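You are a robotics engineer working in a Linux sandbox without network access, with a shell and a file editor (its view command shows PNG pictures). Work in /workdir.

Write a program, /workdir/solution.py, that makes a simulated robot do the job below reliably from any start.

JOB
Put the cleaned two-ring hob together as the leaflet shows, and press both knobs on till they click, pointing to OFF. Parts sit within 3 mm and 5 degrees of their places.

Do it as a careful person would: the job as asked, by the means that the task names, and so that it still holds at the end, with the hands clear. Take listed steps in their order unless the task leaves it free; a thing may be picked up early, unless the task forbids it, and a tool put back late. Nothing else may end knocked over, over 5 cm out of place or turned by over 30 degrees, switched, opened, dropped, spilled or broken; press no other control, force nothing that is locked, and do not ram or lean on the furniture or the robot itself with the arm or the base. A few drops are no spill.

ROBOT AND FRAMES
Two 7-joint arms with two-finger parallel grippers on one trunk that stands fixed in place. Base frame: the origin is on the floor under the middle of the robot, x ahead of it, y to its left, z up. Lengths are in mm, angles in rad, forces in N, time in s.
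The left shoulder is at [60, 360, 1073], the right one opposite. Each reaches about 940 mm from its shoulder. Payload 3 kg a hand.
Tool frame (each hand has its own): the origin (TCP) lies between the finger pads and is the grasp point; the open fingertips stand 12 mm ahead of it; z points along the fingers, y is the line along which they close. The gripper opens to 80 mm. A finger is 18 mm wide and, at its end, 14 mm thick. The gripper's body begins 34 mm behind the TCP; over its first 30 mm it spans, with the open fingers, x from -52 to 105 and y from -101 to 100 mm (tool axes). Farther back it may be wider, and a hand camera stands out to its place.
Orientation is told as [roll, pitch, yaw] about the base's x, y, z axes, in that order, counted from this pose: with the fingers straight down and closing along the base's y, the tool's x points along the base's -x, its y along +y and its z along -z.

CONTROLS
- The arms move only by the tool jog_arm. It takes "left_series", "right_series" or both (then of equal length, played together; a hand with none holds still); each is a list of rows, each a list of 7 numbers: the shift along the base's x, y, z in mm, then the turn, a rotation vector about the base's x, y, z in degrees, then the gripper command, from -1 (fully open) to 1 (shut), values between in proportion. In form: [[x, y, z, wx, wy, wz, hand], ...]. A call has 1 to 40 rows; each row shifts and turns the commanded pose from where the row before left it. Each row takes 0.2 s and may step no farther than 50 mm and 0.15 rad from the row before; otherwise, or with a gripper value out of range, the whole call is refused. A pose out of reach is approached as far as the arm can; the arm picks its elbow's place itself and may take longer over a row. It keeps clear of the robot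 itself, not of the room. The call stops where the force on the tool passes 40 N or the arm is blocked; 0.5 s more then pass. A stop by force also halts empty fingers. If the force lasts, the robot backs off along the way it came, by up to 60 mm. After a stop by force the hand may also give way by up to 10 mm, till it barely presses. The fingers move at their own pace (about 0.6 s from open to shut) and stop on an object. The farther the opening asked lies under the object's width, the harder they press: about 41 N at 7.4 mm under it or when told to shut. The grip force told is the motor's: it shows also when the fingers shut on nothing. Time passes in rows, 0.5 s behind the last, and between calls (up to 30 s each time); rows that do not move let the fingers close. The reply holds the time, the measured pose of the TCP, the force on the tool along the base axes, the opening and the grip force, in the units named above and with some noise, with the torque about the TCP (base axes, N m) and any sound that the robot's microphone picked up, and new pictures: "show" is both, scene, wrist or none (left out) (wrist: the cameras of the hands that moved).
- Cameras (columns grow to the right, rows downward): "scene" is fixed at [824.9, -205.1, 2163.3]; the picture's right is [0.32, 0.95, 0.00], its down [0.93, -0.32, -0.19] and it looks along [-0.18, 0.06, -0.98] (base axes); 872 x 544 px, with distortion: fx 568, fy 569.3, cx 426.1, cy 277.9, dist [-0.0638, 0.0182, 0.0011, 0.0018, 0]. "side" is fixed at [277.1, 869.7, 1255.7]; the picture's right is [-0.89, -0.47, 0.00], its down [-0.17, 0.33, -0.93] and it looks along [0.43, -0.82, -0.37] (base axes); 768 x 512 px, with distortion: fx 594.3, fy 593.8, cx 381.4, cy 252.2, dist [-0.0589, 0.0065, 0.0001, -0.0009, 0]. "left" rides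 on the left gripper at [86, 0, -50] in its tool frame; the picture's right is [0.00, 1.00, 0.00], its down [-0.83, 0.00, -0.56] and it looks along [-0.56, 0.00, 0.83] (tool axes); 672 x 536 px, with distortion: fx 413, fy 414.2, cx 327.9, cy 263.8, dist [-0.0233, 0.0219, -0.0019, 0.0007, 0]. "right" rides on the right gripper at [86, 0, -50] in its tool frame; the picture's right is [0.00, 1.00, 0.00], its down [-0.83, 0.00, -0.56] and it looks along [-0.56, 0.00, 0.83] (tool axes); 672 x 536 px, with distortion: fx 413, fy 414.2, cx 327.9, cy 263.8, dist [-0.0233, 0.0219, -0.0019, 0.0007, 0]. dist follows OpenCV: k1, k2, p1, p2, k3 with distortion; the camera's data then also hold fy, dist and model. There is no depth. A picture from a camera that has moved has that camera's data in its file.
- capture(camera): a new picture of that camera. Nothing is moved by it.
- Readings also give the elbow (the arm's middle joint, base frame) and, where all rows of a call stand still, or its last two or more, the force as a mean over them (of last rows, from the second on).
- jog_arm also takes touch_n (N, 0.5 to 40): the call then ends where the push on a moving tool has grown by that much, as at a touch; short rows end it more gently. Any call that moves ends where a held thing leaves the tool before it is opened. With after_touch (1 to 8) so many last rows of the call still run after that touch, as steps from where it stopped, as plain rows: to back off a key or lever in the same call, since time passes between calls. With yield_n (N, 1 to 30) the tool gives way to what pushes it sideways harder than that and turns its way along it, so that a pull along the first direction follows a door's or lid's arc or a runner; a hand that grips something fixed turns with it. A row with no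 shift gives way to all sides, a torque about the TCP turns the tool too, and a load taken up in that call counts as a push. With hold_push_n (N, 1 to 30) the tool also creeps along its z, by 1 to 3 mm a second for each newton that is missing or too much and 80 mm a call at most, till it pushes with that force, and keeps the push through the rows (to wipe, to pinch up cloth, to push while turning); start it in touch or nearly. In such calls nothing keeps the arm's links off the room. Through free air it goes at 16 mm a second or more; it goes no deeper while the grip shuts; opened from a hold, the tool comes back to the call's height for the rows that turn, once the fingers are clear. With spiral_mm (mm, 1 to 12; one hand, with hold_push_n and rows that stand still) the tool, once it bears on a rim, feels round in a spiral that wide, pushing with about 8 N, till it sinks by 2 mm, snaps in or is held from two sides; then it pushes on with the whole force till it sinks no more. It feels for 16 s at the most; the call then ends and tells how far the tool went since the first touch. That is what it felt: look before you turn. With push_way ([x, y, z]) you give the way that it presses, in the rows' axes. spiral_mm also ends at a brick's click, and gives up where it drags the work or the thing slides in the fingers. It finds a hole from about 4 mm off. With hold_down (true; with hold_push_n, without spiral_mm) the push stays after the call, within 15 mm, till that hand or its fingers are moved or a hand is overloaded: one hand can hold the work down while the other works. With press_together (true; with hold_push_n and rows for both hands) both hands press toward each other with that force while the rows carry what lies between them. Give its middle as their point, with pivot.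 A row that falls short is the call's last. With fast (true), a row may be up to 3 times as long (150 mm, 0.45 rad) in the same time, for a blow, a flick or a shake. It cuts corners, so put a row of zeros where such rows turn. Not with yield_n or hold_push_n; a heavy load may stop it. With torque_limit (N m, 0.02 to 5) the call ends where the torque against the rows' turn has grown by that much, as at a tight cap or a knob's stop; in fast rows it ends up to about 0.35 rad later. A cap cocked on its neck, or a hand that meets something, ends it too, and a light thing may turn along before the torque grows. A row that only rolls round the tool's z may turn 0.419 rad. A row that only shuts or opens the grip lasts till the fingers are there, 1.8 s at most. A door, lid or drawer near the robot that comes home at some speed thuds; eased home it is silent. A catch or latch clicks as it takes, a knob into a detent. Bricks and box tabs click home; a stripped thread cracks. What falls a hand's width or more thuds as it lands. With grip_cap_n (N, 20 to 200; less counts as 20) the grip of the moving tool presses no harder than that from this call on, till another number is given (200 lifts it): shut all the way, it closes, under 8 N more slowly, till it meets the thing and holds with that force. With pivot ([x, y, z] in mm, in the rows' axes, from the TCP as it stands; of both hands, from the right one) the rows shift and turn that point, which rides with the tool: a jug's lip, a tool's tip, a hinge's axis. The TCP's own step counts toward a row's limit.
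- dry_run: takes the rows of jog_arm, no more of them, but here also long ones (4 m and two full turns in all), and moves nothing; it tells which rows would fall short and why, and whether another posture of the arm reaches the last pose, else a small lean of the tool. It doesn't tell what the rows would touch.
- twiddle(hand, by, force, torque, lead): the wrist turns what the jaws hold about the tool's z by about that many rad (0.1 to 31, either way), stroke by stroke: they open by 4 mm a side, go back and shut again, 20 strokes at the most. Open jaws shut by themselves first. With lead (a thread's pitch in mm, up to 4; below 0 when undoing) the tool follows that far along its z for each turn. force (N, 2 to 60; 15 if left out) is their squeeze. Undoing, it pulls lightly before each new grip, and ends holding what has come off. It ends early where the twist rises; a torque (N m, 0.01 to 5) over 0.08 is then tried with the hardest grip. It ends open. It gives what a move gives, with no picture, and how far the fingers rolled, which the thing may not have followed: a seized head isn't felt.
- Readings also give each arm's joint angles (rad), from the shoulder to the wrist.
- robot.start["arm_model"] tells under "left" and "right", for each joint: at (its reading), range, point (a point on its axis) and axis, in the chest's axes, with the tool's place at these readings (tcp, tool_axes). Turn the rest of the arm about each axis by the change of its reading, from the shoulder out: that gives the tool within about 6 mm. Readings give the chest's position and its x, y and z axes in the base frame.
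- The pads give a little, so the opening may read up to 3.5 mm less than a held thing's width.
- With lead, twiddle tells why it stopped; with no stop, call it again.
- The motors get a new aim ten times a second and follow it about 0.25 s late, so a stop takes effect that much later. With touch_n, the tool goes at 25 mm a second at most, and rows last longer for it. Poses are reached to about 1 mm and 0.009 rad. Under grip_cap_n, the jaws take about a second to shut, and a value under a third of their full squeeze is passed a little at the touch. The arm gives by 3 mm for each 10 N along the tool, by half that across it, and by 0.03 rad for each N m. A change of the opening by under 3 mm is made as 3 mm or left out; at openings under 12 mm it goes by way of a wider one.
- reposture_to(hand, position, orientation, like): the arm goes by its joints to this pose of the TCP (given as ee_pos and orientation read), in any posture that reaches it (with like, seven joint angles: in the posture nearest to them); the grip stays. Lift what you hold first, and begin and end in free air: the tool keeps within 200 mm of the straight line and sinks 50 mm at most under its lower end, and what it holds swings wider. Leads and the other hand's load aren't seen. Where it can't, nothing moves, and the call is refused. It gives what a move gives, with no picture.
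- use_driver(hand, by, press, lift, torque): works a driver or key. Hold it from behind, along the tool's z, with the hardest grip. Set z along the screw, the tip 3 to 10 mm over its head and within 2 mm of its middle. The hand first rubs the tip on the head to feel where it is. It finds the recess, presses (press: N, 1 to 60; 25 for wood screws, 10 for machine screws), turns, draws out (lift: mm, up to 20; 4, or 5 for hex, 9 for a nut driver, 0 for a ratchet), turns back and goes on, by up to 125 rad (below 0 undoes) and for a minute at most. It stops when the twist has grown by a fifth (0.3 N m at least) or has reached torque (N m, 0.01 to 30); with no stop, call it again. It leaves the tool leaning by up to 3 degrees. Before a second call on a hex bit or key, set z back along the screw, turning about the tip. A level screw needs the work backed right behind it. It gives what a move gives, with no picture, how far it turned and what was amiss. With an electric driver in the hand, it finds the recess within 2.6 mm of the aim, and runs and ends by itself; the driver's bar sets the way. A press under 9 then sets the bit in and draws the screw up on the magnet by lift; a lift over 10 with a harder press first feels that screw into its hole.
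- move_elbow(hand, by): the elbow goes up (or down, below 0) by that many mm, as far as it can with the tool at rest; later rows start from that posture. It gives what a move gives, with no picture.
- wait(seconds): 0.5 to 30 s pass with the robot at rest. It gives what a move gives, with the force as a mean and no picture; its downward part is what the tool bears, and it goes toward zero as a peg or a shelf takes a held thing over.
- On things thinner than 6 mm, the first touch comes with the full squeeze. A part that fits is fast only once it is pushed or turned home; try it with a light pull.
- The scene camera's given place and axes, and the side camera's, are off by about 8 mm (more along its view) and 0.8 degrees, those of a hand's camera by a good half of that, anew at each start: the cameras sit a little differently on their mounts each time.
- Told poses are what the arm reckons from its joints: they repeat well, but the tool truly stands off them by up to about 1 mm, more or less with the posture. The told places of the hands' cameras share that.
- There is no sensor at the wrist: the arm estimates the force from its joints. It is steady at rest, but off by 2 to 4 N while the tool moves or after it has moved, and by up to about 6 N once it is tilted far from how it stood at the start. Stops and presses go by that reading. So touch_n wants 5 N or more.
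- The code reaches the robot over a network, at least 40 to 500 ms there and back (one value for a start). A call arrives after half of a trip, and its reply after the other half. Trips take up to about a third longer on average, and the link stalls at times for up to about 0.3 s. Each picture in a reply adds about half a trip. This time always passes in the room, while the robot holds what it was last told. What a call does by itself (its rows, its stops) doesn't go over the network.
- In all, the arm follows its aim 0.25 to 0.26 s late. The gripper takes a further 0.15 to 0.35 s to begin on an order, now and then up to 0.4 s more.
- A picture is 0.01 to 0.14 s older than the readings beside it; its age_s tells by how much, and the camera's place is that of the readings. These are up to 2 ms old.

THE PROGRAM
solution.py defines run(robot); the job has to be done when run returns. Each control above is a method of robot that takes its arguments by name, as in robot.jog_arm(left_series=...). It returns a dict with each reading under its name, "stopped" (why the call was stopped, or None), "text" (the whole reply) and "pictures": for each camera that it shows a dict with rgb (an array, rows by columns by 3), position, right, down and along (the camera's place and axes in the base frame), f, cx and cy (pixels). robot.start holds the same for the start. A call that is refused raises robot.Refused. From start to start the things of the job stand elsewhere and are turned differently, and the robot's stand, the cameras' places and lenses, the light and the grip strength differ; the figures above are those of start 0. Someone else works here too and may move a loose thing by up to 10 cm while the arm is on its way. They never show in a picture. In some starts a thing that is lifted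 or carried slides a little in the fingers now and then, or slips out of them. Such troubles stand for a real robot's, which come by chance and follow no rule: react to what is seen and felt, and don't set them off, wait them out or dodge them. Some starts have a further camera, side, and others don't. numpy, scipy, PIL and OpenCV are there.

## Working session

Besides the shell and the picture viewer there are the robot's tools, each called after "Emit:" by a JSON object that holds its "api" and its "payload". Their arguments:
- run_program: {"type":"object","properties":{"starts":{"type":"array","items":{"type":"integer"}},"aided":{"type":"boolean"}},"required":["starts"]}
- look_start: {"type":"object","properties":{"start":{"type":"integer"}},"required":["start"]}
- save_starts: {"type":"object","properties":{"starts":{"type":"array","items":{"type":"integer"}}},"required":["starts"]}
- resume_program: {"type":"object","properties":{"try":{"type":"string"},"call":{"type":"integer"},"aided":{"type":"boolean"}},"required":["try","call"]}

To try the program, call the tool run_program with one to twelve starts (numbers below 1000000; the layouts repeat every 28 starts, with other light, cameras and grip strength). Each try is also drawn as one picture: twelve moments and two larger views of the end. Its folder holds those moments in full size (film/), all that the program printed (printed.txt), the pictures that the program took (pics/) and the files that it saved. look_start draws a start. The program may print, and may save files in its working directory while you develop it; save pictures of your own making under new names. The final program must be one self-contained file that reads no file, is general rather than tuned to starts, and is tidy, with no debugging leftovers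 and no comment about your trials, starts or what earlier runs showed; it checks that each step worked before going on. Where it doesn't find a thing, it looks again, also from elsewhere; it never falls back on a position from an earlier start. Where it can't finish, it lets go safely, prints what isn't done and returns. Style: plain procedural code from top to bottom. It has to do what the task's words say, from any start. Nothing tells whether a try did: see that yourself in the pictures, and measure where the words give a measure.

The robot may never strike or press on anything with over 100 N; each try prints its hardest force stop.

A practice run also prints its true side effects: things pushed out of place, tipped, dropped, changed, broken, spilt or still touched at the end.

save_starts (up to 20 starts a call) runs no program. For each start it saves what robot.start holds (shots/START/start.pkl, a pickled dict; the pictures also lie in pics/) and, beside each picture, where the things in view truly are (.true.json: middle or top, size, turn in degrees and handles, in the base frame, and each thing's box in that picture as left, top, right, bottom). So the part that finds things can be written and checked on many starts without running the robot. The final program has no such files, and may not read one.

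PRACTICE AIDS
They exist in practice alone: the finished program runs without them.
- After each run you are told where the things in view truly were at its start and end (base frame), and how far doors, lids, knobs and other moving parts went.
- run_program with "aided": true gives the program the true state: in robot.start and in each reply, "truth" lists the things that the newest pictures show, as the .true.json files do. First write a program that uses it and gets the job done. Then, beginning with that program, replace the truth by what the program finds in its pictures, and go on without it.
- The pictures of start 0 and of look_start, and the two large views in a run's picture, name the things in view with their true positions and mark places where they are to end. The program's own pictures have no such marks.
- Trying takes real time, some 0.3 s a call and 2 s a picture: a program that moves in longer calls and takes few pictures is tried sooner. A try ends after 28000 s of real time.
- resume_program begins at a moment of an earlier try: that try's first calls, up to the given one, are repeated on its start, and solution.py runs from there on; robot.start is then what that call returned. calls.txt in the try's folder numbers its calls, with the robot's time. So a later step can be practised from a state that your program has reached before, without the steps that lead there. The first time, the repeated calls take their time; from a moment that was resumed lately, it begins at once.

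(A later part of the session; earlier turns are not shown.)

View /tmp/a.png

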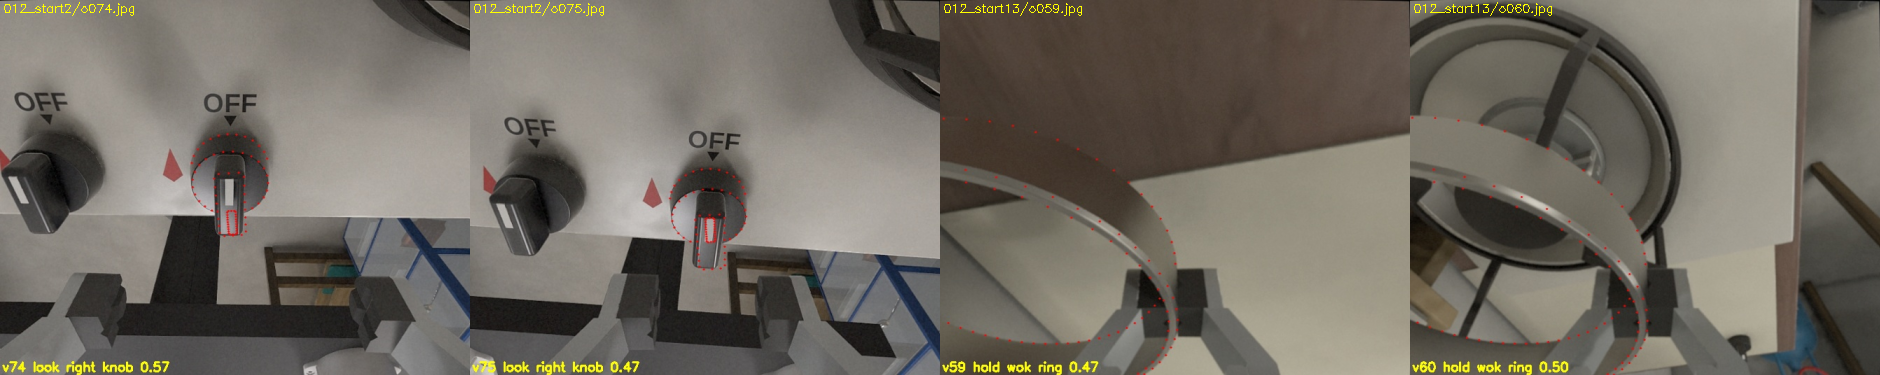

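```bash
cd /workdir && ls && wc -l src/*.py dev/*.py && cat src/a_shapes.py
```

```text
dev
pics
runs
shots
solution.py
src
start0
   216 src/a_shapes.py
   192 src/b_vision.py
   100 src/c_find.py
   250 src/d_plan.py
   451 src/e_act.py
    46 dev/base.py
    12 dev/e1.py
    33 dev/e2.py
    19 dev/e3.py
    28 dev/e4.py
    21 dev/e5.py
    37 dev/e6.py
    48 dev/e7.py
    25 dev/fit_geo_hob.py
    26 dev/fit_geo_parts.py
    57 dev/fit_hob.py
    39 dev/g0.py
    97 dev/g1.py
    47 dev/geo.py
    48 dev/geo2.py
    45 dev/h.py
   124 dev/hook.py
    15 dev/mont.py
    17 dev/mv.py
    14 dev/rep.py
    25 dev/t_plan.py
    18 dev/t_rep.py
    14 dev/t_search.py
    18 dev/t_why.py
    18 dev/truth.py
    22 dev/x1.py
    16 dev/x2.py
    14 dev/x_common.py
  2152 total
"""Put the two-ring hob together as its leaflet shows.

Each hand finds the hob and calibrates its camera on it and on its own fingers.
The parts are found by matching their edges. Each is looked at before it is
gripped, measured in the hand, lowered until it bears, and checked in its place.
Lengths are in mm and angles in degrees; poses are 4 x 4 matrices. A hand's frame
lies at its TCP, with the fingers along -z, closing along y, and the camera toward -x.
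"""
from types import SimpleNamespace

import cv2
import numpy as np
from numpy.linalg import inv, norm
from scipy.ndimage import maximum_filter1d
from scipy.optimize import linear_sum_assignment
from scipy.spatial.transform import Rotation

X, Y, Z = np.eye(3)
RANDOM = np.random.default_rng(0)


# ---------------------------------------------------------------- poses

def frame(shift=(0, 0, 0), turn=(0, 0, 0)):
    """The pose, or array of poses, with this shift and rotation vector."""
    shift, turn = np.broadcast_arrays(np.asarray(shift, float), np.asarray(turn, float))
    pose = np.zeros(shift.shape[:-1] + (4, 4))
    rotation = Rotation.from_rotvec(np.radians(turn).reshape(-1, 3))
    pose[..., :3, :3] = rotation.as_matrix().reshape(shift.shape + (3,))
    pose[..., :3, 3] = shift
    pose[..., 3, 3] = 1
    return pose


def turned(axis, angles):
    return frame(turn=np.multiply.outer(angles, axis))


def place_points(pose, points):
    return points @ np.swapaxes(pose[..., :3, :3], -1, -2) + pose[..., None, :3, 3]


def turn_of(pose):
    return np.degrees(Rotation.from_matrix(pose[:3, :3]).as_rotvec())


def tilt_of(pose):
    return np.degrees(np.arccos(np.clip(pose[..., 2, 2], -1, 1)))


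def yaw_of(pose):
    return np.degrees(np.arctan2(pose[..., 1, 0] - pose[..., 0, 1], pose[..., 0, 0] + pose[..., 1, 1]))


def wrap(angle, period=360):
    return (angle + period / 2) % period - period / 2


def grid(*axes):
    return np.stack(np.meshgrid(*axes, indexing="ij"), -1).reshape(-1, len(axes))


# ---------------------------------------------------------------- shapes
# A shape stands on z = 0 and is drawn as it is to sit on the hob, x pointing to the back.

def circle(radius, height, count):
    angle = (np.arange(count) + 0.5) * 2 * np.pi / count
    cos, sin = np.cos(angle), np.sin(angle)
    return np.c_[radius * cos, radius * sin, np.full(count, height), -sin, cos, 0 * angle]


def line(start, end, count):
    start, way = np.array(start, float), np.subtract(end, start)
    along = (np.arange(count)[:, None] + 0.5) / count
    return np.c_[start + along * way, np.tile(way / norm(way), (count, 1))]


def loop(corners, spacing):
    sides = zip(corners, list(corners[1:]) + [corners[0]])
    return np.vstack([line(a, b, int(np.ceil(norm(np.subtract(b, a)) / spacing))) for a, b in sides])


def move_edges(pose, edges):
    return np.c_[place_points(pose, edges[:, :3]), edges[:, 3:] @ pose[:3, :3].T]


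def make_shape(profile, rims, blocks=(), lines=(), paint=(), marks=(), period=0):
    """A turned body (profile: r, z) with blocks (low corner, high corner, angle about z).

    Rims and lines are the edges that a camera sees. Paint lists spots of a known colour all
    round it, marks those that turn with it. It looks the same after a turn by period (0: any).
    """
    section = np.zeros((400, 400), np.uint8)
    cv2.fillPoly(section, [np.round(np.array(profile) * 4).astype(np.int32)], 1)
    section = cv2.erode(section, np.ones((3, 3), np.uint8)) > 0
    section[-1] = section[:, -1] = section[0] = False
    outline = loop([(r, 0, z) for r, z in profile], 1.5)
    cloud = [circle(r, z, int(4 * r) + 4)[:, :3] for r, z in outline[:, [0, 2]]]
    for low, high, angle in blocks:
        axes = [np.linspace(a, b, int((b - a) / 2) + 2) for a, b in zip(low, high)]
        cloud.append(place_points(turned(Z, angle), grid(*axes)))
    cloud = np.vstack(cloud)
    rims = [circle(r, z, int(np.clip(1.6 * r, 20, 64))) for r, z in rims]
    return {"section": section, "blocks": blocks, "cloud": cloud, "period": period,
            "edges": np.vstack(rims + list(lines)), "rims": np.vstack(rims), 
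            "round paint": dict(paint), "paint": {**dict(paint), **dict(marks)},
            "radius": max(r for r, _ in profile), "height": cloud[:, 2].max()}


def spots(radius, height, count=12):
    return circle(radius, height, count)[:, :3]


def pan_shape(r):
    hole = 0.49 * r + 0.8
    rims = [(r - 7.2, 0.8), (r + 0.6, 17.4), (r - 2.2, 17.8), (r - 10.2, 2.6), (hole, 1.6)]
    return make_shape([(hole, 0), (r - 7.8, 0)] + rims, rims, paint={"metal": spots(r - 20, 2.4)})


def head_shape(r):
    stem, dot = r / 3 - 0.6, r / 3 - 1.9
    profile = [(0, 0), (stem, 0), (stem, 12), (r - 4, 12), (r, 17.5), (r, 26), (r - 4.2, 26),
               (r - 4.9, 18.2), (0, 18.2)]
    blocks, lines = [], []
    for a, b in ((3.55, 6.45), (-6.45, -3.55)):
        blocks.append(((-r - 10, a, 13), (-r + 2, b, 21), 0))
        for y in (a, b):
            lines += [line((-r - 10, y, 21), (-r - 1, y, 21), 6), line((-r - 10, y, 13), (-r - 10, y, 21), 4),
                      line((-r - 10, y, 13), (-r - 1, y, 13), 3)]
        lines.append(line((-r - 10, a, 13), (-r - 10, b, 13), 2))
    rims = [(r - 0.1, 25.9), (r - 4.2, 25.9), (r - 4.9, 18.2), (dot, 18.3), (r - 0.3, 17.5), (r - 4, 12), (stem, 0)]
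    paint = {"black": spots(dot / 2, 18.2, 4), "metal": spots(r - 2.4, 26)}
    return make_shape(profile, rims, blocks, lines, paint, period=360)


def ring_shape(r):
    rims = [(r - 0.5, 8), (r, 18.8), (r - 10, 18.8), (r - 10.8, 0.4)]
    return make_shape([(r - 10.8, 0), (r - 5.6, 0), (r - 5.6, 8)] + rims, rims, paint={"brass": spots(r - 5, 19, 17)})


def cap_shape(r):
    profile = [(0, 0), (r - 12, 0), (r - 12, 6), (r, 6), (r, 12.2), (0, 14)]
    top = np.vstack([spots(0.25 * r, 13.5, 6), spots(0.7 * r, 13)])
    return make_shape(profile, [(r, 12.2), (r - 0.15, 6.3)], paint={"black": top, "plain": top})


def support_shape(r, lugs):
    tip = 0.66 * r - 19.5
    blocks, lines = [], []
    for angle in (45, 135, 225, 315):
        turn = turned(Z, angle)
        blocks += [((r - 5, -2.5, 18), (r + 1, 2.5, 54), angle), ((tip, -2.5, 54), (r + 1, 2.5, 66), angle)]
        if lugs:
            blocks.append(((65.5, -2.5, 66), (r + 1, 2.5, 76), angle))
        for y in (-2.5, 2.5):
            lines += [move_edges(turn, edge) for edge in (
                line((tip, y, 66), (64 if lugs else r, y, 66), 6), line((tip, y, 54), (r - 6, y, 54), 6),
                line((r + 1, y, 22), (r + 1, y, 64), 4), line((r - 5, y, 22), (r - 5, y, 52), 3))]
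    profile = [(r - 2.9, 0.4), (r, 0.4), (r + 0.1, 19.7), (r - 2.9, 19.9)]
    return make_shape(profile, profile, blocks, lines, {"black": spots(r - 1.5, 20, 14)}, period=90)


def wok_shape():
    profile = [(60.3, 0), (63.2, 0), (63.3, 23.5), (60.3, 24)]
    return make_shape(profile, profile)


def knob_shape():
    lines = [loop([(1.7, -1.7, 28.7), (14.4, -1.7, 28.7), (14.4, 1.7, 28.7), (1.7, 1.7, 28.7)], 1.3),
             loop([(-15.5, -5.5, 28.2), (15.5, -5.5, 28.2), (15.5, 5.5, 28.2), (-15.5, 5.5, 28.2)], 4)]
    marks = {"black": np.vstack([line((-13, y, 28.7), (-3, y, 28.7), 3)[:, :3] for y in (-2, 2)]),
             "grey": line((4, 0, 28.7), (12, 0, 28.7), 4)[:, :3]}
    return make_shape([(0, 0), (18.4, 0), (16.6, 13), (0, 13)], [(18.2, 0.2), (16.5, 13.1)],
                      [((-16, -6, 12), (16, 6, 28.7), 0)], lines, {"black": spots(14, 13)}, marks, 360)


def base_shape(r):
    bore = r / 3 - 1
    rims = [(r, 2.7), (r - 2.25, 6), (bore + 3.1, 17.4), (bore, 17.4)]
    profile = [(0, 0), (r, 0)] + rims[:2] + [(bore + 3.1, 6)] + rims[2:] + [(bore, 6), (0, 6)]
    igniter = ((2.7 - r, -2.3, 5), (7.3 - r, 2.3, 32), 0)
    return make_shape(profile, rims, [igniter])


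def spindle_shape():
    return make_shape([(0, 0), (10.8, 0), (10.8, 2), (3.3, 2), (3.3, 14), (0, 14)], [(10.8, 2)])


def finger_shape(gap):
    """The edges and colours of both fingers, in the hand's frame."""
    edges, black, grey = [], [], []
    for side in (1, -1):
        def at(x, out, z):
            return x, side * (gap / 2 + out), z
        edges += [line(at(-6.7, 1.5, -11.4), at(-6.7, 8, -11.4), 6), line(at(-8.9, 9.35, -9), at(-8.9, 9.35, 5), 8),
                  line(at(9, 1, 5.2), at(9, 7, 5.2), 6), line(at(-8.5, 7.95, 5.8), at(8.5, 7.95, 5.8), 8)]
        black += [at(-8.9, 7, z) for z in (-6, -2, 2)]
        grey += [at(-8.9, 11, z) for z in (-6, -2, 2)]
    return {"edges": np.vstack(edges), "paint": {"black": np.array(black), "grey": np.array(grey)}}


SHAPES = {
    "large drip pan": pan_shape(81), "small drip pan": pan_shape(69),
    "large burner head": head_shape(30), "small burner head": head_shape(24),
    "large flame ring": ring_shape(29.6), "small flame ring": ring_shape(23.6),
    "large burner cap": cap_shape(29.8), "small burner cap": cap_shape(23.8),
    "large pan support": support_shape(87, True), "small pan support": support_shape(75, False),
    "wok ring": wok_shape(), "left knob": knob_shape(), "right knob": knob_shape(),
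}

# The hob's frame lies on its top, in line with the burners and midway between its sides.
LARGE, SMALL = np.array([0, 130, 0]), np.array([0, -135, 0])
SPINDLES = {"left": np.array([-127.9, 39.1, 0]), "right": np.array([-127.9, -39.1, 0])}
FIXTURES = [(base_shape(40), frame(LARGE)), (base_shape(34), frame(SMALL))] + [
    (spindle_shape(), frame(spot)) for spot in SPINDLES.values()]
COUNTER, WALL, SHELF = -78, 221, (-535, 518)  # the counter's z, the wall's x, the y and z of the wall shelf's edge
```

```bash
cd /workdir && cat src/b_vision.py
```

```text
# ---------------------------------------------------------------- seeing

DIRECTIONS = 12
RAY_STEPS = np.r_[np.arange(1, 10, 0.8), np.arange(10, 110, 2)][:, None]


def make_view(picture, tool, mount, gap):
    """A picture without distortion, with its edges and colours worked out."""
    lens = np.array([[picture["f"], 0, picture["cx"]], [0, picture["fy"], picture["cy"]], [0, 0, 1]])
    height, width = picture["rgb"].shape[:2]
    maps = cv2.initUndistortRectifyMap(lens, np.array(picture["dist"], float), None, lens,
                                       (width, height), cv2.CV_32FC1)
    rgb = cv2.remap(picture["rgb"].astype(np.float32), *maps, cv2.INTER_CUBIC, borderMode=cv2.BORDER_REPLICATE)
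    rgb = np.sqrt(np.maximum(cv2.GaussianBlur(rgb, (0, 0), 0.8), 0) / 255 + 0.004)
    light = rgb.mean(2)
    rgb *= 0.75 / rgb[light >= np.percentile(light, 90)].mean(0)
    red, green, blue = cv2.split(cv2.GaussianBlur(rgb, (0, 0), 1.1))
    light, redness, yellowness = rgb.mean(2), red - green, green - blue
    layers = np.dstack([light, 2 * redness, yellowness])

    dx, dy = cv2.Sobel(layers, -1, 1, 0) / 8, cv2.Sobel(layers, -1, 0, 1) / 8
    even, odd = (dx * dx - dy * dy).sum(2), 2 * (dx * dy).sum(2)
    strength, angle = np.sqrt(np.hypot(even, odd)), np.arctan2(odd, even) / 2
    grain = max(np.median(strength), 0.0012)
    slopes = [(np.minimum(strength / grain, 300) * 100 * f(angle)).astype(np.int16) for f in (np.cos, np.sin)]
    edges = cv2.Canny(*slopes, 220, 400, L2gradient=True) > 0
    distance = np.stack([
        cv2.distanceTransform((~edges | (abs(wrap(np.degrees(angle) - 90 - way, 180)) > 19)).astype(np.uint8),
                              cv2.DIST_L2, 3) for way in np.arange(DIRECTIONS) * 180 / DIRECTIONS])

    def above(value, level, softness):
        return np.clip(0.5 + (value - level) / softness, 0, 1)
    brass = above(yellowness / light, 0.2, 0.15)
    neutral = (1 - brass) * (1 - above(redness / light, 0.09, 0.08))
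    paint = {"brass": brass, "black": neutral * (1 - above(light, 0.5, 0.2)),
             "grey": neutral * above(light, 0.42, 0.15), "metal": neutral * above(light, 0.34, 0.15),
             "plain": 1 - above(cv2.blur(strength, (5, 5)), 0.008 + grain, 0.012)}
    view = {"focal": np.diag(lens)[:2], "centre": lens[:2, 2], "layers": layers, "grain": grain,
            "distance": distance, "paint": paint, "tool": tool, "gap": gap, "eye": inv(tool @ mount)}
    view["clear"] = np.pad(np.ones((height - 8, width - 8), np.uint8), 4)
    return view


def hide_fingers(view):
    """Leave out the parts of a view that the fingers cover."""
    for side in (1, -1):
        for section in ([(0, -12.3), (12, -12.3), (0, 6), (16, 6)], [(7, 5), (16, 5), (16, 30), (28, 30)]):
            corners = [(x, side * (view["gap"] / 2 + out), z) for x in (-9.5, 9.5) for out, z in section]
            pixels = project(view, place_points(view["eye"] @ view["tool"], np.array(corners)))
            cv2.fillConvexPoly(view["clear"], cv2.convexHull(np.round(pixels).astype(np.int32)), 0)
    return view


def project(view, points):
    return points[..., :2] / np.maximum(points[..., 2:], 1) * view["focal"] + view["centre"]


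def pixel_index(view, points):
    height, width = view["clear"].shape
    pixels = np.rint(project(view, points))
    return pixels[..., 1].clip(0, height - 1).astype(int), pixels[..., 0].clip(0, width - 1).astype(int)


def unhidden(shape, seen_as, points):
    """Which of a shape's points its own body leaves in sight; seen_as is its pose in the camera."""
    if "section" not in shape:
        return np.ones(len(points), bool)
    rays = inv(seen_as)[:3, 3] - points
    trail = points[:, None] + RAY_STEPS * (rays / norm(rays, axis=1, keepdims=True))[:, None]
    cell = np.rint(4 * np.stack([trail[..., 2], np.hypot(trail[..., 0], trail[..., 1])])).clip(0, 399)
    inside = shape["section"][tuple(cell.astype(int))]
    for low, high, angle in shape["blocks"]:
        local = trail @ turned(Z, angle)[:3, :3]
        inside |= ((local > np.add(low, 0.3)) & (local < np.subtract(high, 0.3))).all(-1)
    return ~inside.any(1)


def in_sight(shape, seen_as, round_only=False):
    """The edges and the coloured spots of a shape that show at this pose in the camera."""
    edges, paint = (shape["rims"], shape["round paint"]) if round_only else (shape["edges"], shape["paint"])
    return (edges[unhidden(shape, seen_as, edges[:, :3])],
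            {colour: points[unhidden(shape, seen_as, points)] for colour, points in paint.items()})


def likeness(view, edges, paint, seen_as, slack):
    """How well edges and coloured spots agree with the picture at each of these poses in the camera (0 to 1)."""
    points = place_points(seen_as, edges[:, :3])
    ways = edges[:, 3:] @ np.swapaxes(seen_as[..., :3, :3], -1, -2)
    flat = ways[..., :2] * points[..., 2:] - points[..., :2] * ways[..., 2:]
    direction = np.rint(np.arctan2(flat[..., 1], flat[..., 0]) * DIRECTIONS / np.pi).astype(int) % DIRECTIONS
    row, column = pixel_index(view, points)
    match = 1 / (1 + (view["distance"][direction, row, column] / slack) ** 2)
    clear = view["clear"][row, column]
    count = clear.sum(-1)
    score = (match * clear).sum(-1) / (count + 0.25 * (len(edges) - count) + 1e-9)
    for colour, points in paint.items():
        index = pixel_index(view, place_points(seen_as, points))
        clear = view["clear"][index]
        score *= 0.4 + 0.6 * ((view["paint"][colour][index] * clear).sum(-1) + 0.5) / (clear.sum(-1) + 0.5)
    return score


def quality(view, shape, pose):
    seen_as = view["eye"] @ pose
    return float(likeness(view, *in_sight(shape, seen_as), seen_as, 1.8))


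def nearest_edges(view, pixels, normals, reach):
    """The distance along each normal to the most likely edge, and that edge's weight."""
    offsets = np.arange(-reach - 1, reach + 1.1, 0.5)
    strip = 0
    for aside in (-1.5, 0, 1.5):
        where = (pixels + aside * normals[:, ::-1] * (1, -1))[:, None] + normals[:, None] * offsets[:, None]
        strip = strip + cv2.remap(view["layers"], where.astype(np.float32), None, cv2.INTER_CUBIC,
                                  borderMode=cv2.BORDER_REPLICATE) / 3
    slope = norm(strip[:, 2:] - strip[:, :-2], axis=2)
    before, here, after, offsets = slope[:, :-2], slope[:, 1:-1], slope[:, 2:], offsets[2:-2]
    merit = np.sqrt(here) * np.exp(-1.4 * (offsets / reach) ** 2) * (here >= np.maximum(before, after))
    best = np.arange(len(pixels)), merit.argmax(1)
    fine = 0.25 * (before - after)[best] / ((before - 2 * here + after)[best] - 1e-9)
    weight = np.clip((here[best] - 1.5 * view["grain"]) / 0.02, 0, 1) * (merit[best] > 0)
    return offsets[best[1]] + fine.clip(-0.25, 0.25), weight


def refine(sightings, poses_for, unknowns, reaches):
    """Fit unknowns, each expected within -1 to 1, so that the shapes' edges fall on those seen.

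    sightings lists (view, shape); poses_for(unknowns) gives each one's pose in its camera.
    """
    for reach in reaches:
        found = []
        for (view, shape), seen_as in zip(sightings, poses_for(unknowns)):
            edges, _ = in_sight(shape, seen_as)
            edges = edges[view["clear"][pixel_index(view, place_points(seen_as, edges[:, :3]))] > 0]
            pixels = project(view, place_points(seen_as, edges[:, :3]))
            ways = project(view, place_points(seen_as, edges[:, :3] + 0.1 * edges[:, 3:])) - pixels
            normals = ways[:, ::-1] * (1, -1) / (norm(ways, axis=1, keepdims=True) + 1e-9)
            offset, weight = nearest_edges(view, pixels, normals, reach) if len(edges) else np.zeros((2, 0))
            found.append((view, edges[:, :3], pixels + normals * offset[:, None], normals, weight))

        def misses(values):
            return np.concatenate([((project(view, place_points(seen_as, points)) - target) * normals).sum(1)
                                   for (view, points, target, normals, _), seen_as in zip(found, poses_for(values))])
        weight = np.concatenate([item[4] for item in found])
        miss = misses(unknowns)
        slopes = np.stack([(misses(unknowns + step) - miss) / 0.01 for step in 0.01 * np.eye(len(unknowns))], 1)
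        change = np.zeros(len(unknowns))
        for _ in range(4):
            trust = slopes.T * weight / (1 + ((miss + slopes @ change) / max(0.6, reach / 4)) ** 2)
            change = -np.linalg.solve(trust @ slopes + np.eye(len(unknowns)), trust @ miss + unknowns)
        unknowns = unknowns + change
    return unknowns


def fit(view, shape, guess, spread, pivot=None, tries=500):
    """The quality and pose of the best match near a guess.

    spread tells how far the guess may be off: shifts and turns in the frame pivot.
    """
    pivot = frame(guess[:3, 3]) if pivot is None else pivot
    spread, rest = np.array(spread, float), inv(pivot) @ guess

    def pose_for(values):
        return pivot @ frame(values[..., :3] * spread[:3], values[..., 3:] * spread[3:]) @ rest
    blur = spread[:3].max() * view["focal"][0] / norm((view["eye"] @ guess)[:3, 3])
    best = np.zeros((1, 6))
    for scale in (1, 0.55, 0.3, 0.16, 0.08):
        edges, paint = in_sight(shape, view["eye"] @ pose_for(best[0]))
        values = np.vstack([best, best[RANDOM.integers(len(best), size=tries)]
                            + scale * RANDOM.normal(size=(tries, 6))])
        score = likeness(view, edges, paint, view["eye"] @ pose_for(values), max(1.5, 0.3 * scale * blur))
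        best = values[np.argsort(0.004 * (values ** 2).sum(1) - score)[:int(4 + 24 * scale)]]
    values = refine([(view, shape)], lambda v: [view["eye"] @ pose_for(v)], best[0], (3.5, 2.5, 2))
    return quality(view, shape, pose_for(values)), pose_for(values)


def scan(view, shape, guesses, count):
    """The best few matches of a shape's round edges; each guess stands for a square of 48 mm."""
    steps = np.arange(-22.5, 24, 3)
    shifts = frame(grid(steps, steps, [0]))
    pixels = project(view, (view["eye"] @ guesses)[:, :3, 3])
    matches, best = [], []
    for guess in guesses[(abs(pixels - view["centre"]) < view["centre"] + 30).all(1)]:
        rims, paint = in_sight(shape, view["eye"] @ guess, round_only=True)
        score = likeness(view, rims[::1 + len(rims) // 70], paint, view["eye"] @ shifts @ guess, 3)
        matches.append((score.max(), shifts[score.argmax()] @ guess))
    for score, pose in sorted(matches, key=lambda match: -match[0]):
        if len(best) < count and all(norm((pose - other)[:3, 3]) > 12 for _, other in best):
            best.append((score, pose))
    return best
```

```bash
cd /workdir && cat src/c_find.py
```

```text
def find_mount(view, mount):
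    """The hand camera's pose in the tool's frame, corrected by where it sees the fingers."""
    fingers, tool = finger_shape(view["gap"]), view["tool"]
    guesses = [tool @ frame(shift) for shift in grid(*[(-5, 5)] * 3)]
    _, seen = max((fit(view, fingers, guess, (3, 3, 3, 0.01, 0.01, 0.01), tool, 300) for guess in guesses),
                  key=lambda match: match[0])
    return inv(seen) @ tool @ mount


def hob_quality(view, hob):
    return np.mean([quality(view, shape, hob @ pose) for shape, pose in FIXTURES])


def find_hob(view):
    """The quality and pose of the hob, from its two burner bases."""
    guesses = frame(grid(np.arange(480, 950, 48), np.arange(-600, 600, 48), [900]))
    large, small = ([fit(view, shape, pose, (4, 4, 20, 0.01, 0.01, 0.01), tries=200)[1][:3, 3]
                     for _, pose in scan(view, shape, guesses, 4)] for shape, _ in FIXTURES[:2])
    eye, span, best = inv(view["eye"])[:3, 3], norm(LARGE - SMALL), (0, None)
    for a in large:
        for b in small:
            a, b = ((spot - eye) / (eye - spot)[2] for spot in (a, b))
            depth = span / max(norm(a - b), 1e-6)
            if abs(eye[2] - depth - 900) > 60:
                continue
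            hob = frame(eye + a * depth, Z * np.degrees(np.arctan2(b[0] - a[0], a[1] - b[1]))) @ frame(-LARGE)

            def hob_for(values, hob=hob):
                return hob @ frame(5 * values[:3], 2 * values[3] * Z)
            values = refine([(view, shape) for shape, _ in FIXTURES],
                            lambda v: [view["eye"] @ hob_for(v) @ pose for _, pose in FIXTURES], np.zeros(4), (8, 5, 3))
            best = max(best, (hob_quality(view, hob_for(values)), hob_for(values)), key=lambda match: match[0])
    return best


def calibrate(views, finger_views, mount, hob):
    """The camera's mount and the hob's pose that explain close views of the hob and the fingers."""
    def unpack(values):
        return mount @ frame(3 * values[:3], 0.5 * values[3:6]), hob @ frame(5 * values[6:9], values[9] * Z)

    def poses_for(values):
        camera, place = unpack(values)
        return ([inv(view["tool"] @ camera) @ place @ pose for view in views for _, pose in FIXTURES]
                + [inv(camera)] * len(finger_views))
    sightings = ([(view, shape) for view in views for shape, _ in FIXTURES]
                 + [(view, finger_shape(view["gap"])) for view in finger_views])
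    return unpack(refine(sightings, poses_for, np.zeros(10), (8, 8, 6, 4, 3, 2, 2)))


def floor_at(hob, spots):
    """The height of the hob's top or of the counter under these spots."""
    x, y, _ = place_points(inv(hob), spots).T
    return hob[2, 3] + np.where((abs(x + 28) < 135) & (abs(y) < 260), 0, COUNTER + 1.5)


def laid_down(shape, poses, hob):
    """The poses, raised or lowered until the shape rests on what is under it."""
    poses = poses.copy()
    poses[:, 2, 3] = floor_at(hob, poses[:, :3, 3]) - (poses[:, 2, :3] @ shape["cloud"][::7].T).min(1)
    return poses


def fit_turned(view, shape, guess, spread):
    """Like fit, for a shape of which it is not known how it is turned about its axis."""
    guesses = [guess]
    if shape["period"]:
        steps = (-2, 0, 2)
        shifts = frame(grid(steps, steps, [0]))
        ranked = []
        for turn in turned(Z, np.linspace(0, shape["period"], 24, endpoint=False)):
            edges, paint = in_sight(shape, view["eye"] @ guess @ turn)
            ranked.append((likeness(view, edges, paint, view["eye"] @ shifts @ guess @ turn, 3).max(), guess @ turn))
        guesses = [pose for _, pose in sorted(ranked, key=lambda match: -match[0])[:2]]
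    return max((fit(view, shape, pose, spread, tries=200) for pose in guesses), key=lambda match: match[0])


def fit_tipped(view, shape, guess, hob):
    """Like fit_turned, for a shape of which it is not known either how it is tipped."""
    middle = frame(shape["height"] / 2 * Z)
    tips = np.vstack([turned(Z, np.arange(0, 360, 45)) @ turned(X, tilt) for tilt in (17, 34)] + [[np.eye(4)]])
    guesses = laid_down(shape, frame((guess @ middle)[:3, 3]) @ tips @ inv(middle), hob)
    round_shape = dict(shape, edges=shape["rims"], paint=shape["round paint"])
    _, pose = max((fit(view, round_shape, pose, (3, 3, 2, 7, 7, 0.01), tries=150) for pose in guesses),
                  key=lambda match: match[0])
    return fit_turned(view, shape, pose, (1.5, 1.5, 1.5, 3, 3, 6))


def search(view, shape, hob, tilts=(0,)):
    """Matches for a shape that lies anywhere on the counter or the hob, tipped by one of these angles."""
    squares = hob @ frame(grid(np.arange(-185, 230, 48), np.arange(-1000, 800, 48), [0]))
    matches = []
    for tilt in tilts:
        for way in np.arange(0, 360, 45) if tilt % 180 else [0]:
            guesses = laid_down(shape, squares @ turned(Z, way) @ turned(X, tilt), hob)
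            matches += scan(view, shape, guesses, 4)
    matches = sorted(matches, key=lambda match: -match[0])[:3 + len(tilts)]
    lean = 250 / (shape["radius"] + 30)
    return [fit_turned(view, shape, pose, (2.5, 2.5, 1.5, lean, lean, 5)) for _, pose in matches]
```

```bash
cd /workdir && cat src/d_plan.py
```

```text
# ---------------------------------------------------------------- planning

SIDE = {"left": 1, "right": -1}
MAP_CORNER, MAP_CELLS, CELL = np.array([300, -1300]), (400, 1200), 2
PITCHES = (0, 8, -8, 15, -15, 21, -21, 27, -27, 33, -33)
ROLLS = {0: 0, 7: 3, -7: 3, 14: 7, -14: 7}
REGRIP = 6


def make_grips(poses, width, rolls, final=True, cost=0):
    """Ways to hold a part: the hand's poses in the part's frame, with the pads flat on it.

    At the pick the hand may come rolled by one of rolls; closing then turns the part to
    the pads. With a grip that is not final, the part is only moved to a better spot.
    """
    poses = poses.reshape(-1, 4, 4)
    return {"poses": poses, "width": width, "opening": min(80, width + 22), "rolls": rolls, "final": final,
            "cost": cost + 0.15 * abs(np.degrees(np.arcsin(poses[:, 2, 0])))}


def grips_across(width, tips, yaws, pitches=PITCHES, middle=0, **options):
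    """Grips over a part's middle (given along its x), with the fingertips ending at the height tips."""
    pitches = np.array(pitches)
    leaning = frame(tips * Z, np.outer(pitches, Y)) @ frame(12 * Z - np.outer(5 * np.tan(np.radians(pitches)), X))
    return make_grips(frame(middle * X) @ turned(Z, np.array(yaws))[:, None] @ leaning, width, ROLLS, **options)


def grips_on_wall(width, radius, height, slope, rolls):
    """Grips on a wall that leans outward by slope, for the camera on either side."""
    return [make_grips(turned(Z, np.arange(0, 360, 15))[:, None] @ frame((0, side * radius, height), -side * slope * X)
                       @ turned(Y, np.array(PITCHES[:7])), width, {side * roll: cost for roll, cost in rolls.items()})
            for side in (1, -1)]


def grips_on_arms(radius):
    return [make_grips(turned(Z, np.arange(45, 360, 90))[:, None] @ frame((-radius, 0, 63), yaw * Z)
                       @ turned(Y, np.array(PITCHES[:5])), 5, {0: 0, 7: 4, -7: 4}, cost=yaw / 60) for yaw in (0, 180)]


def make_steps():
    """The leaflet's steps in order: each part's seat on the hob, its way in, and its grips."""
    all_round, fork_in_view = np.arange(0, 360, 15), np.arange(-40, 41, 10)
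    steps = {}

    def add(name, seat, way_in, grips):
        steps[name] = {"seat": frame(seat), "way in": way_in, "grips": grips}
    burners = (("large", LARGE, 30, 81), ("small", SMALL, 24, 69))
    for size, axis, _, pan in burners:
        add(f"{size} drip pan", axis, 33, grips_on_wall(2, pan + 0.2, 18.5, 25, {0: 0, 6: 0.5, 12: 1, 18: 3, 25: 6}))
    for size, axis, r, _ in burners:
        add(f"{size} burner head", axis + 6 * Z, 14, [
            grips_across(2 * r, 13, fork_in_view), grips_across(2 * r, 13, fork_in_view + 180, final=False, cost=1),
            grips_across(2 * r, 13, (-50, 50, -130, 130), final=False, cost=3),
            grips_across(2 * r + 10, 12, (-90, 90), middle=-5, final=False, cost=4)])
    for size, axis, r, _ in burners:
        add(f"{size} flame ring", axis + 24 * Z, 9, [grips_across(2 * r - 1, 8.7, all_round)])
    for size, axis, r, _ in burners:
        add(f"{size} burner cap", axis + 37 * Z, 7, [grips_across(2 * r, 6.2, all_round)])
    for size, axis, r, _ in burners:
        add(f"{size} pan support", axis, 20, grips_on_arms(r + 17))
    add("wok ring", LARGE + 66 * Z, 11, grips_on_wall(3, 61.7, 19, 0, ROLLS))
    for side, spindle in SPINDLES.items():
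        add(f"{side} knob", spindle + 2 * Z, 13, [
            grips_across(12, 14, [0, 180], [0]), grips_across(12, 16, [0, 180], final=False),
            grips_across(35, 6.5, all_round, final=False, cost=2)])
    return steps


STEPS = make_steps()


def height_maps(job, without=None):
    """The height of all that stands around, widened by a little and by more."""
    hob = job.hobs["right"]
    cells = grid(*(MAP_CORNER[i] + CELL * np.arange(MAP_CELLS[i]) for i in (0, 1)), [0])
    x, y, _ = place_points(inv(hob), cells).T
    heights = np.where((abs(x + 28) < 137) & (abs(y) < 262), 0, COUNTER + 1.5)
    heights[(x > 40) & (abs(y + 270) < 15)] = -20
    heights[y < -915] = 1000
    leaflet = (x > 112) & (abs(y) < 220)
    heights[leaflet] = 50 + 3.5 * (x[leaflet] - 112)
    heights = (heights + hob[2, 3]).reshape(MAP_CELLS).astype(np.float32)
    things = [(shape, hob @ pose) for shape, pose in FIXTURES]
    for shape, pose in things + [(SHAPES[name], pose) for name, pose in job.poses.items() if name != without]:
        points = place_points(pose, shape["cloud"])
        np.maximum.at(heights, map_index(points), points[:, 2])
    return [np.where(x.reshape(MAP_CELLS) > WALL - margin, 2000,
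                     cv2.dilate(heights, cv2.getStructuringElement(cv2.MORPH_ELLIPSE, (size, size))))
            for size, margin in ((3, 1), (9, 2), (17, 8))]


def map_index(points):
    return tuple(np.rint((points[..., i] - MAP_CORNER[i]) / CELL).clip(0, MAP_CELLS[i] - 1).astype(int) for i in (0, 1))


def clearance(poses, points, heights):
    points = place_points(poses, points)
    return (points[..., 2] - heights[map_index(points)]).min(-1)


def finger_points(gap):
    section = ((0, -12), (5, -12), (10, -12), (14, -5), (0, -3), (16, 5), (21, 18), (27, 30))
    return np.array([(x, side * (gap / 2 + out), z) for side in (1, -1) for x in (-8, -3, 3, 8) for out, z in section])


BODY = np.vstack([grid((-18, -6, 6, 18), np.linspace(-99, 99, 15), [34]), grid((-28, 28), (-102, 0, 102), (60, 110)),
                  grid((-92, -80), (-13, 0, 13), [47]), grid((-111, -65, -45), (-13, 13), [68]),
                  grid((30, 41, 52), (-18, -6, 6, 18), [43]), grid([52], (-18, 18), [81]),
                  spots(48, 110, 8), spots(60, 240, 8)])


def bearing(hand, poses):
    """The direction from the shoulder to each pose."""
    return np.degrees(np.arctan2(poses[..., 1, 3] - 360 * SIDE[hand], poses[..., 0, 3] - 60))


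def wrist_turn(hand, poses):
    """How far the last joint is from the middle of its range."""
    return wrap(yaw_of(poses) - bearing(hand, poses) + 45 * SIDE[hand])


def stretch(hand, poses):
    """The distance from the shoulder to the wrist; the arm is straight at 719."""
    up = poses[..., :3, 2]
    to_flange = poses[..., :3, 3] + 207 * up - (60, 360 * SIDE[hand], 1073)
    along = (to_flange * up).sum(-1)
    return np.hypot(along, norm(to_flange - along[..., None] * up, axis=-1) - 88)


def pose_cost(hand, poses, gap, maps, leeway=1):
    """How awkward each pose is for the hand; infinite where it is out of reach or in the way of something."""
    reach, twist = stretch(hand, poses), abs(wrist_turn(hand, poses))
    cost = np.full(reach.shape, np.inf)
    open_to = (reach < 715) & (twist < 150) & (tilt_of(poses) < 42)
    poses, reach, twist = poses[open_to], reach[open_to], twist[open_to]
    fingers = [clearance(poses, finger_points(gap), heights) for heights in maps[:2]]
    body = [clearance(poses, BODY, heights) for heights in maps[1:]]
    cost[open_to] = (np.where((fingers[0] > -leeway) & (body[0] > 4 - leeway), 0, np.inf)
                     + 2 * (-1 - fingers[0]).clip(0) + 2 * (3 - body[0]).clip(0) + 0.05 * (430 - reach).clip(0)
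                     + 0.2 * (3 - fingers[1]).clip(0, 15) + 0.2 * (12 - body[1]).clip(0, 20)
                     + 0.15 * (reach - 695).clip(0) + 0.1 * (twist - 120).clip(0) + 0.06 * tilt_of(poses)
                     + 0.004 * abs(wrap(yaw_of(poses))))
    return cost


def seats(job, hand, name):
    """The poses in which a part is in its place, as this hand knows the hob."""
    return job.hobs[hand] @ STEPS[name]["seat"] @ turned(Z, np.arange(0, 360, SHAPES[name]["period"] or 15))


def seating_cost(job, hand, name, grips, holds, maps, leeway=1):
    """The cost of each hold (the hand's pose in the part's frame) at each of the part's seats."""
    cost = pose_cost(hand, seats(job, hand, name) @ holds[:, None], release_gap(grips), maps, leeway)
    return cost if grips["final"] else cost + np.inf


def release_gap(grips):
    return max(13, grips["width"] + 11)


def resting_spots(job, name, maps):
    """Free spots to set a part down on, each with the cost of seating it from there."""
    shape, hob = SHAPES[name], job.hobs["right"]
    room = shape["radius"] + 14
    spots_ = laid_down(shape, hob @ frame(grid(np.arange(-135, 140, 27), np.arange(-600, 500, 30), [0])), hob)
    around = place_points(spots_, np.vstack([spots(room * part, 0, 24) for part in (0.25, 0.5, 0.75, 1)]))
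    heights = maps[1][map_index(around)]
    spots_ = spots_[(abs(heights - spots_[:, 2:3, 3]).max(1) < 1.5) & (place_points(inv(hob), around)[..., 0].min(1) > -185)]
    spots_ = spots_[np.argsort(norm(spots_[:, :3, 3] - (hob @ frame((-100, 0, 60)))[:3, 3], axis=1))[:60]]
    spots_ = (spots_[:, None] @ turned(Z, np.arange(0, 360, 30))).reshape(-1, 4, 4)
    onward = np.full(len(spots_), np.inf)
    for hand in SIDE:
        for grips in STEPS[name]["grips"]:
            level = grips["poses"][grips["cost"] == grips["cost"].min()][::2]
            seating = seating_cost(job, hand, name, grips, level, maps).min(1)
            picking = pose_cost(hand, spots_[:, None] @ level, grips["opening"], maps)
            onward = np.minimum(onward, (picking + seating).min(1))
    return spots_, np.minimum(onward, 50) + 0.01 * abs(yaw_of(spots_)) + 0.01 * (hob[2, 3] - spots_[:, 2, 3])


def plan_pick(job, name):
    """The best way to take a part from where it lies: the hand, its pose, the grips and the hold."""
    with_part, without_part = height_maps(job), height_maps(job, name)
    options = []
    for hand in SIDE:
        for grips in STEPS[name]["grips"]:
            rolls = frame(-4 * Z) @ turned(X, np.array(list(grips["rolls"]))) @ frame(4 * Z)
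            picks = job.poses[name] @ grips["poses"][:, None] @ rolls
            cost = pose_cost(hand, picks, grips["opening"], with_part) + list(grips["rolls"].values())
            cost += 0.5 * (norm(picks[..., :3, :3] - job.aims[hand][:3, :3], axis=(-1, -2)) > 0.1)
            for failed in job.failed_picks:
                cost += 8 * (norm((picks - failed)[..., :3, :] * (40, 40, 40, 1), axis=(-1, -2)) < 25)
            for index in np.flatnonzero(np.isfinite(cost.min(1))):
                options.append((cost[index].min() + grips["cost"][index], hand, picks[index, cost[index].argmin()],
                                grips, grips["poses"][index]))
    best, resting = (np.inf, None), None
    for cost, hand, pick, grips, hold in sorted(options, key=lambda option: option[0]):
        if cost > best[0]:
            break
        onward = seating_cost(job, hand, name, grips, hold[None], without_part).min()
        if onward > REGRIP and cost + REGRIP < best[0]:
            resting = resting or resting_spots(job, name, without_part)
            onward = min(onward, REGRIP + (pose_cost(hand, resting[0] @ hold, release_gap(grips), without_part)
                                           + resting[1]).min(initial=np.inf))
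        if cost + onward < best[0]:
            best = cost + onward, (hand, pick, grips, hold)
    return best[1]


def plan_put(job, to_seat):
    """Where the held part is to go: its pose there, and whether that is its seat."""
    hand, name, grips, hold = job.held
    maps = height_maps(job, name)
    goals, cost = seats(job, hand, name), seating_cost(job, hand, name, grips, hold[None], maps, 7)[0]
    to_seat = to_seat and np.isfinite(cost.min())
    if not to_seat:
        goals, onward = resting_spots(job, name, maps)
        cost = pose_cost(hand, goals @ hold, release_gap(grips), maps, 7) + onward
    cost = cost + 0.5 * (norm((goals @ hold)[:, :3, :3] - job.aims[hand][:3, :3], axis=(-1, -2)) > 0.15)
    return (goals[cost.argmin()] if np.isfinite(cost.min(initial=np.inf)) else None), to_seat


def between(hand, start, end, step, bend=0):
    """Poses from start to end in small steps, with the wrist turning within its range."""
    ends = np.array([start, end])
    yaws = wrist_turn(hand, ends) + bearing(hand, ends) - 45 * SIDE[hand]
    leans = [turn_of(pose @ turned(Z, -yaw)) for pose, yaw in zip(ends, yaws)]
    count = max((norm((end - start)[:3, 3]) + 3 * bend) / step,
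                np.hypot(yaws[1] - yaws[0], norm(leans[1] - leans[0])) / 7)
    part = np.linspace(0, 1, int(count) + 2)[:, None]
    places = start[:3, 3] + part * (end - start)[:3, 3] - bend * np.sin(np.pi * part) * X
    return frame(places, leans[0] + part * (leans[1] - leans[0])) @ turned(Z, yaws[0] + part[:, 0] * (yaws[1] - yaws[0]))


def plan_route(job, hand, target, gap):
    """Poses that lead to target: up, across and down, with hand and load clear of everything."""
    points, name = np.vstack([finger_points(gap), BODY]), None
    if job.held and job.held[0] == hand:
        _, name, _, hold = job.held
        points = np.vstack([points, place_points(inv(hold), SHAPES[name]["cloud"][::23])])
    heights = np.maximum(height_maps(job, name)[1], job.hobs["right"][2, 3])
    start, routes = job.aims[hand], []
    for bend in (0, 30, 60, 100, 150):
        route = between(hand, start, target, 12, bend)
        needed = route[:, 2, 3] + (14 - clearance(route, points, heights)).clip(0)
        route[:, 2, 3] = maximum_filter1d(needed, 7, mode="nearest")
        routes.append((route[:, 2, 3].max() + 0.2 * bend + 5 * (stretch(hand, route).max() - 712).clip(0), route))
    return min(routes, key=lambda option: option[0])[1]
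```

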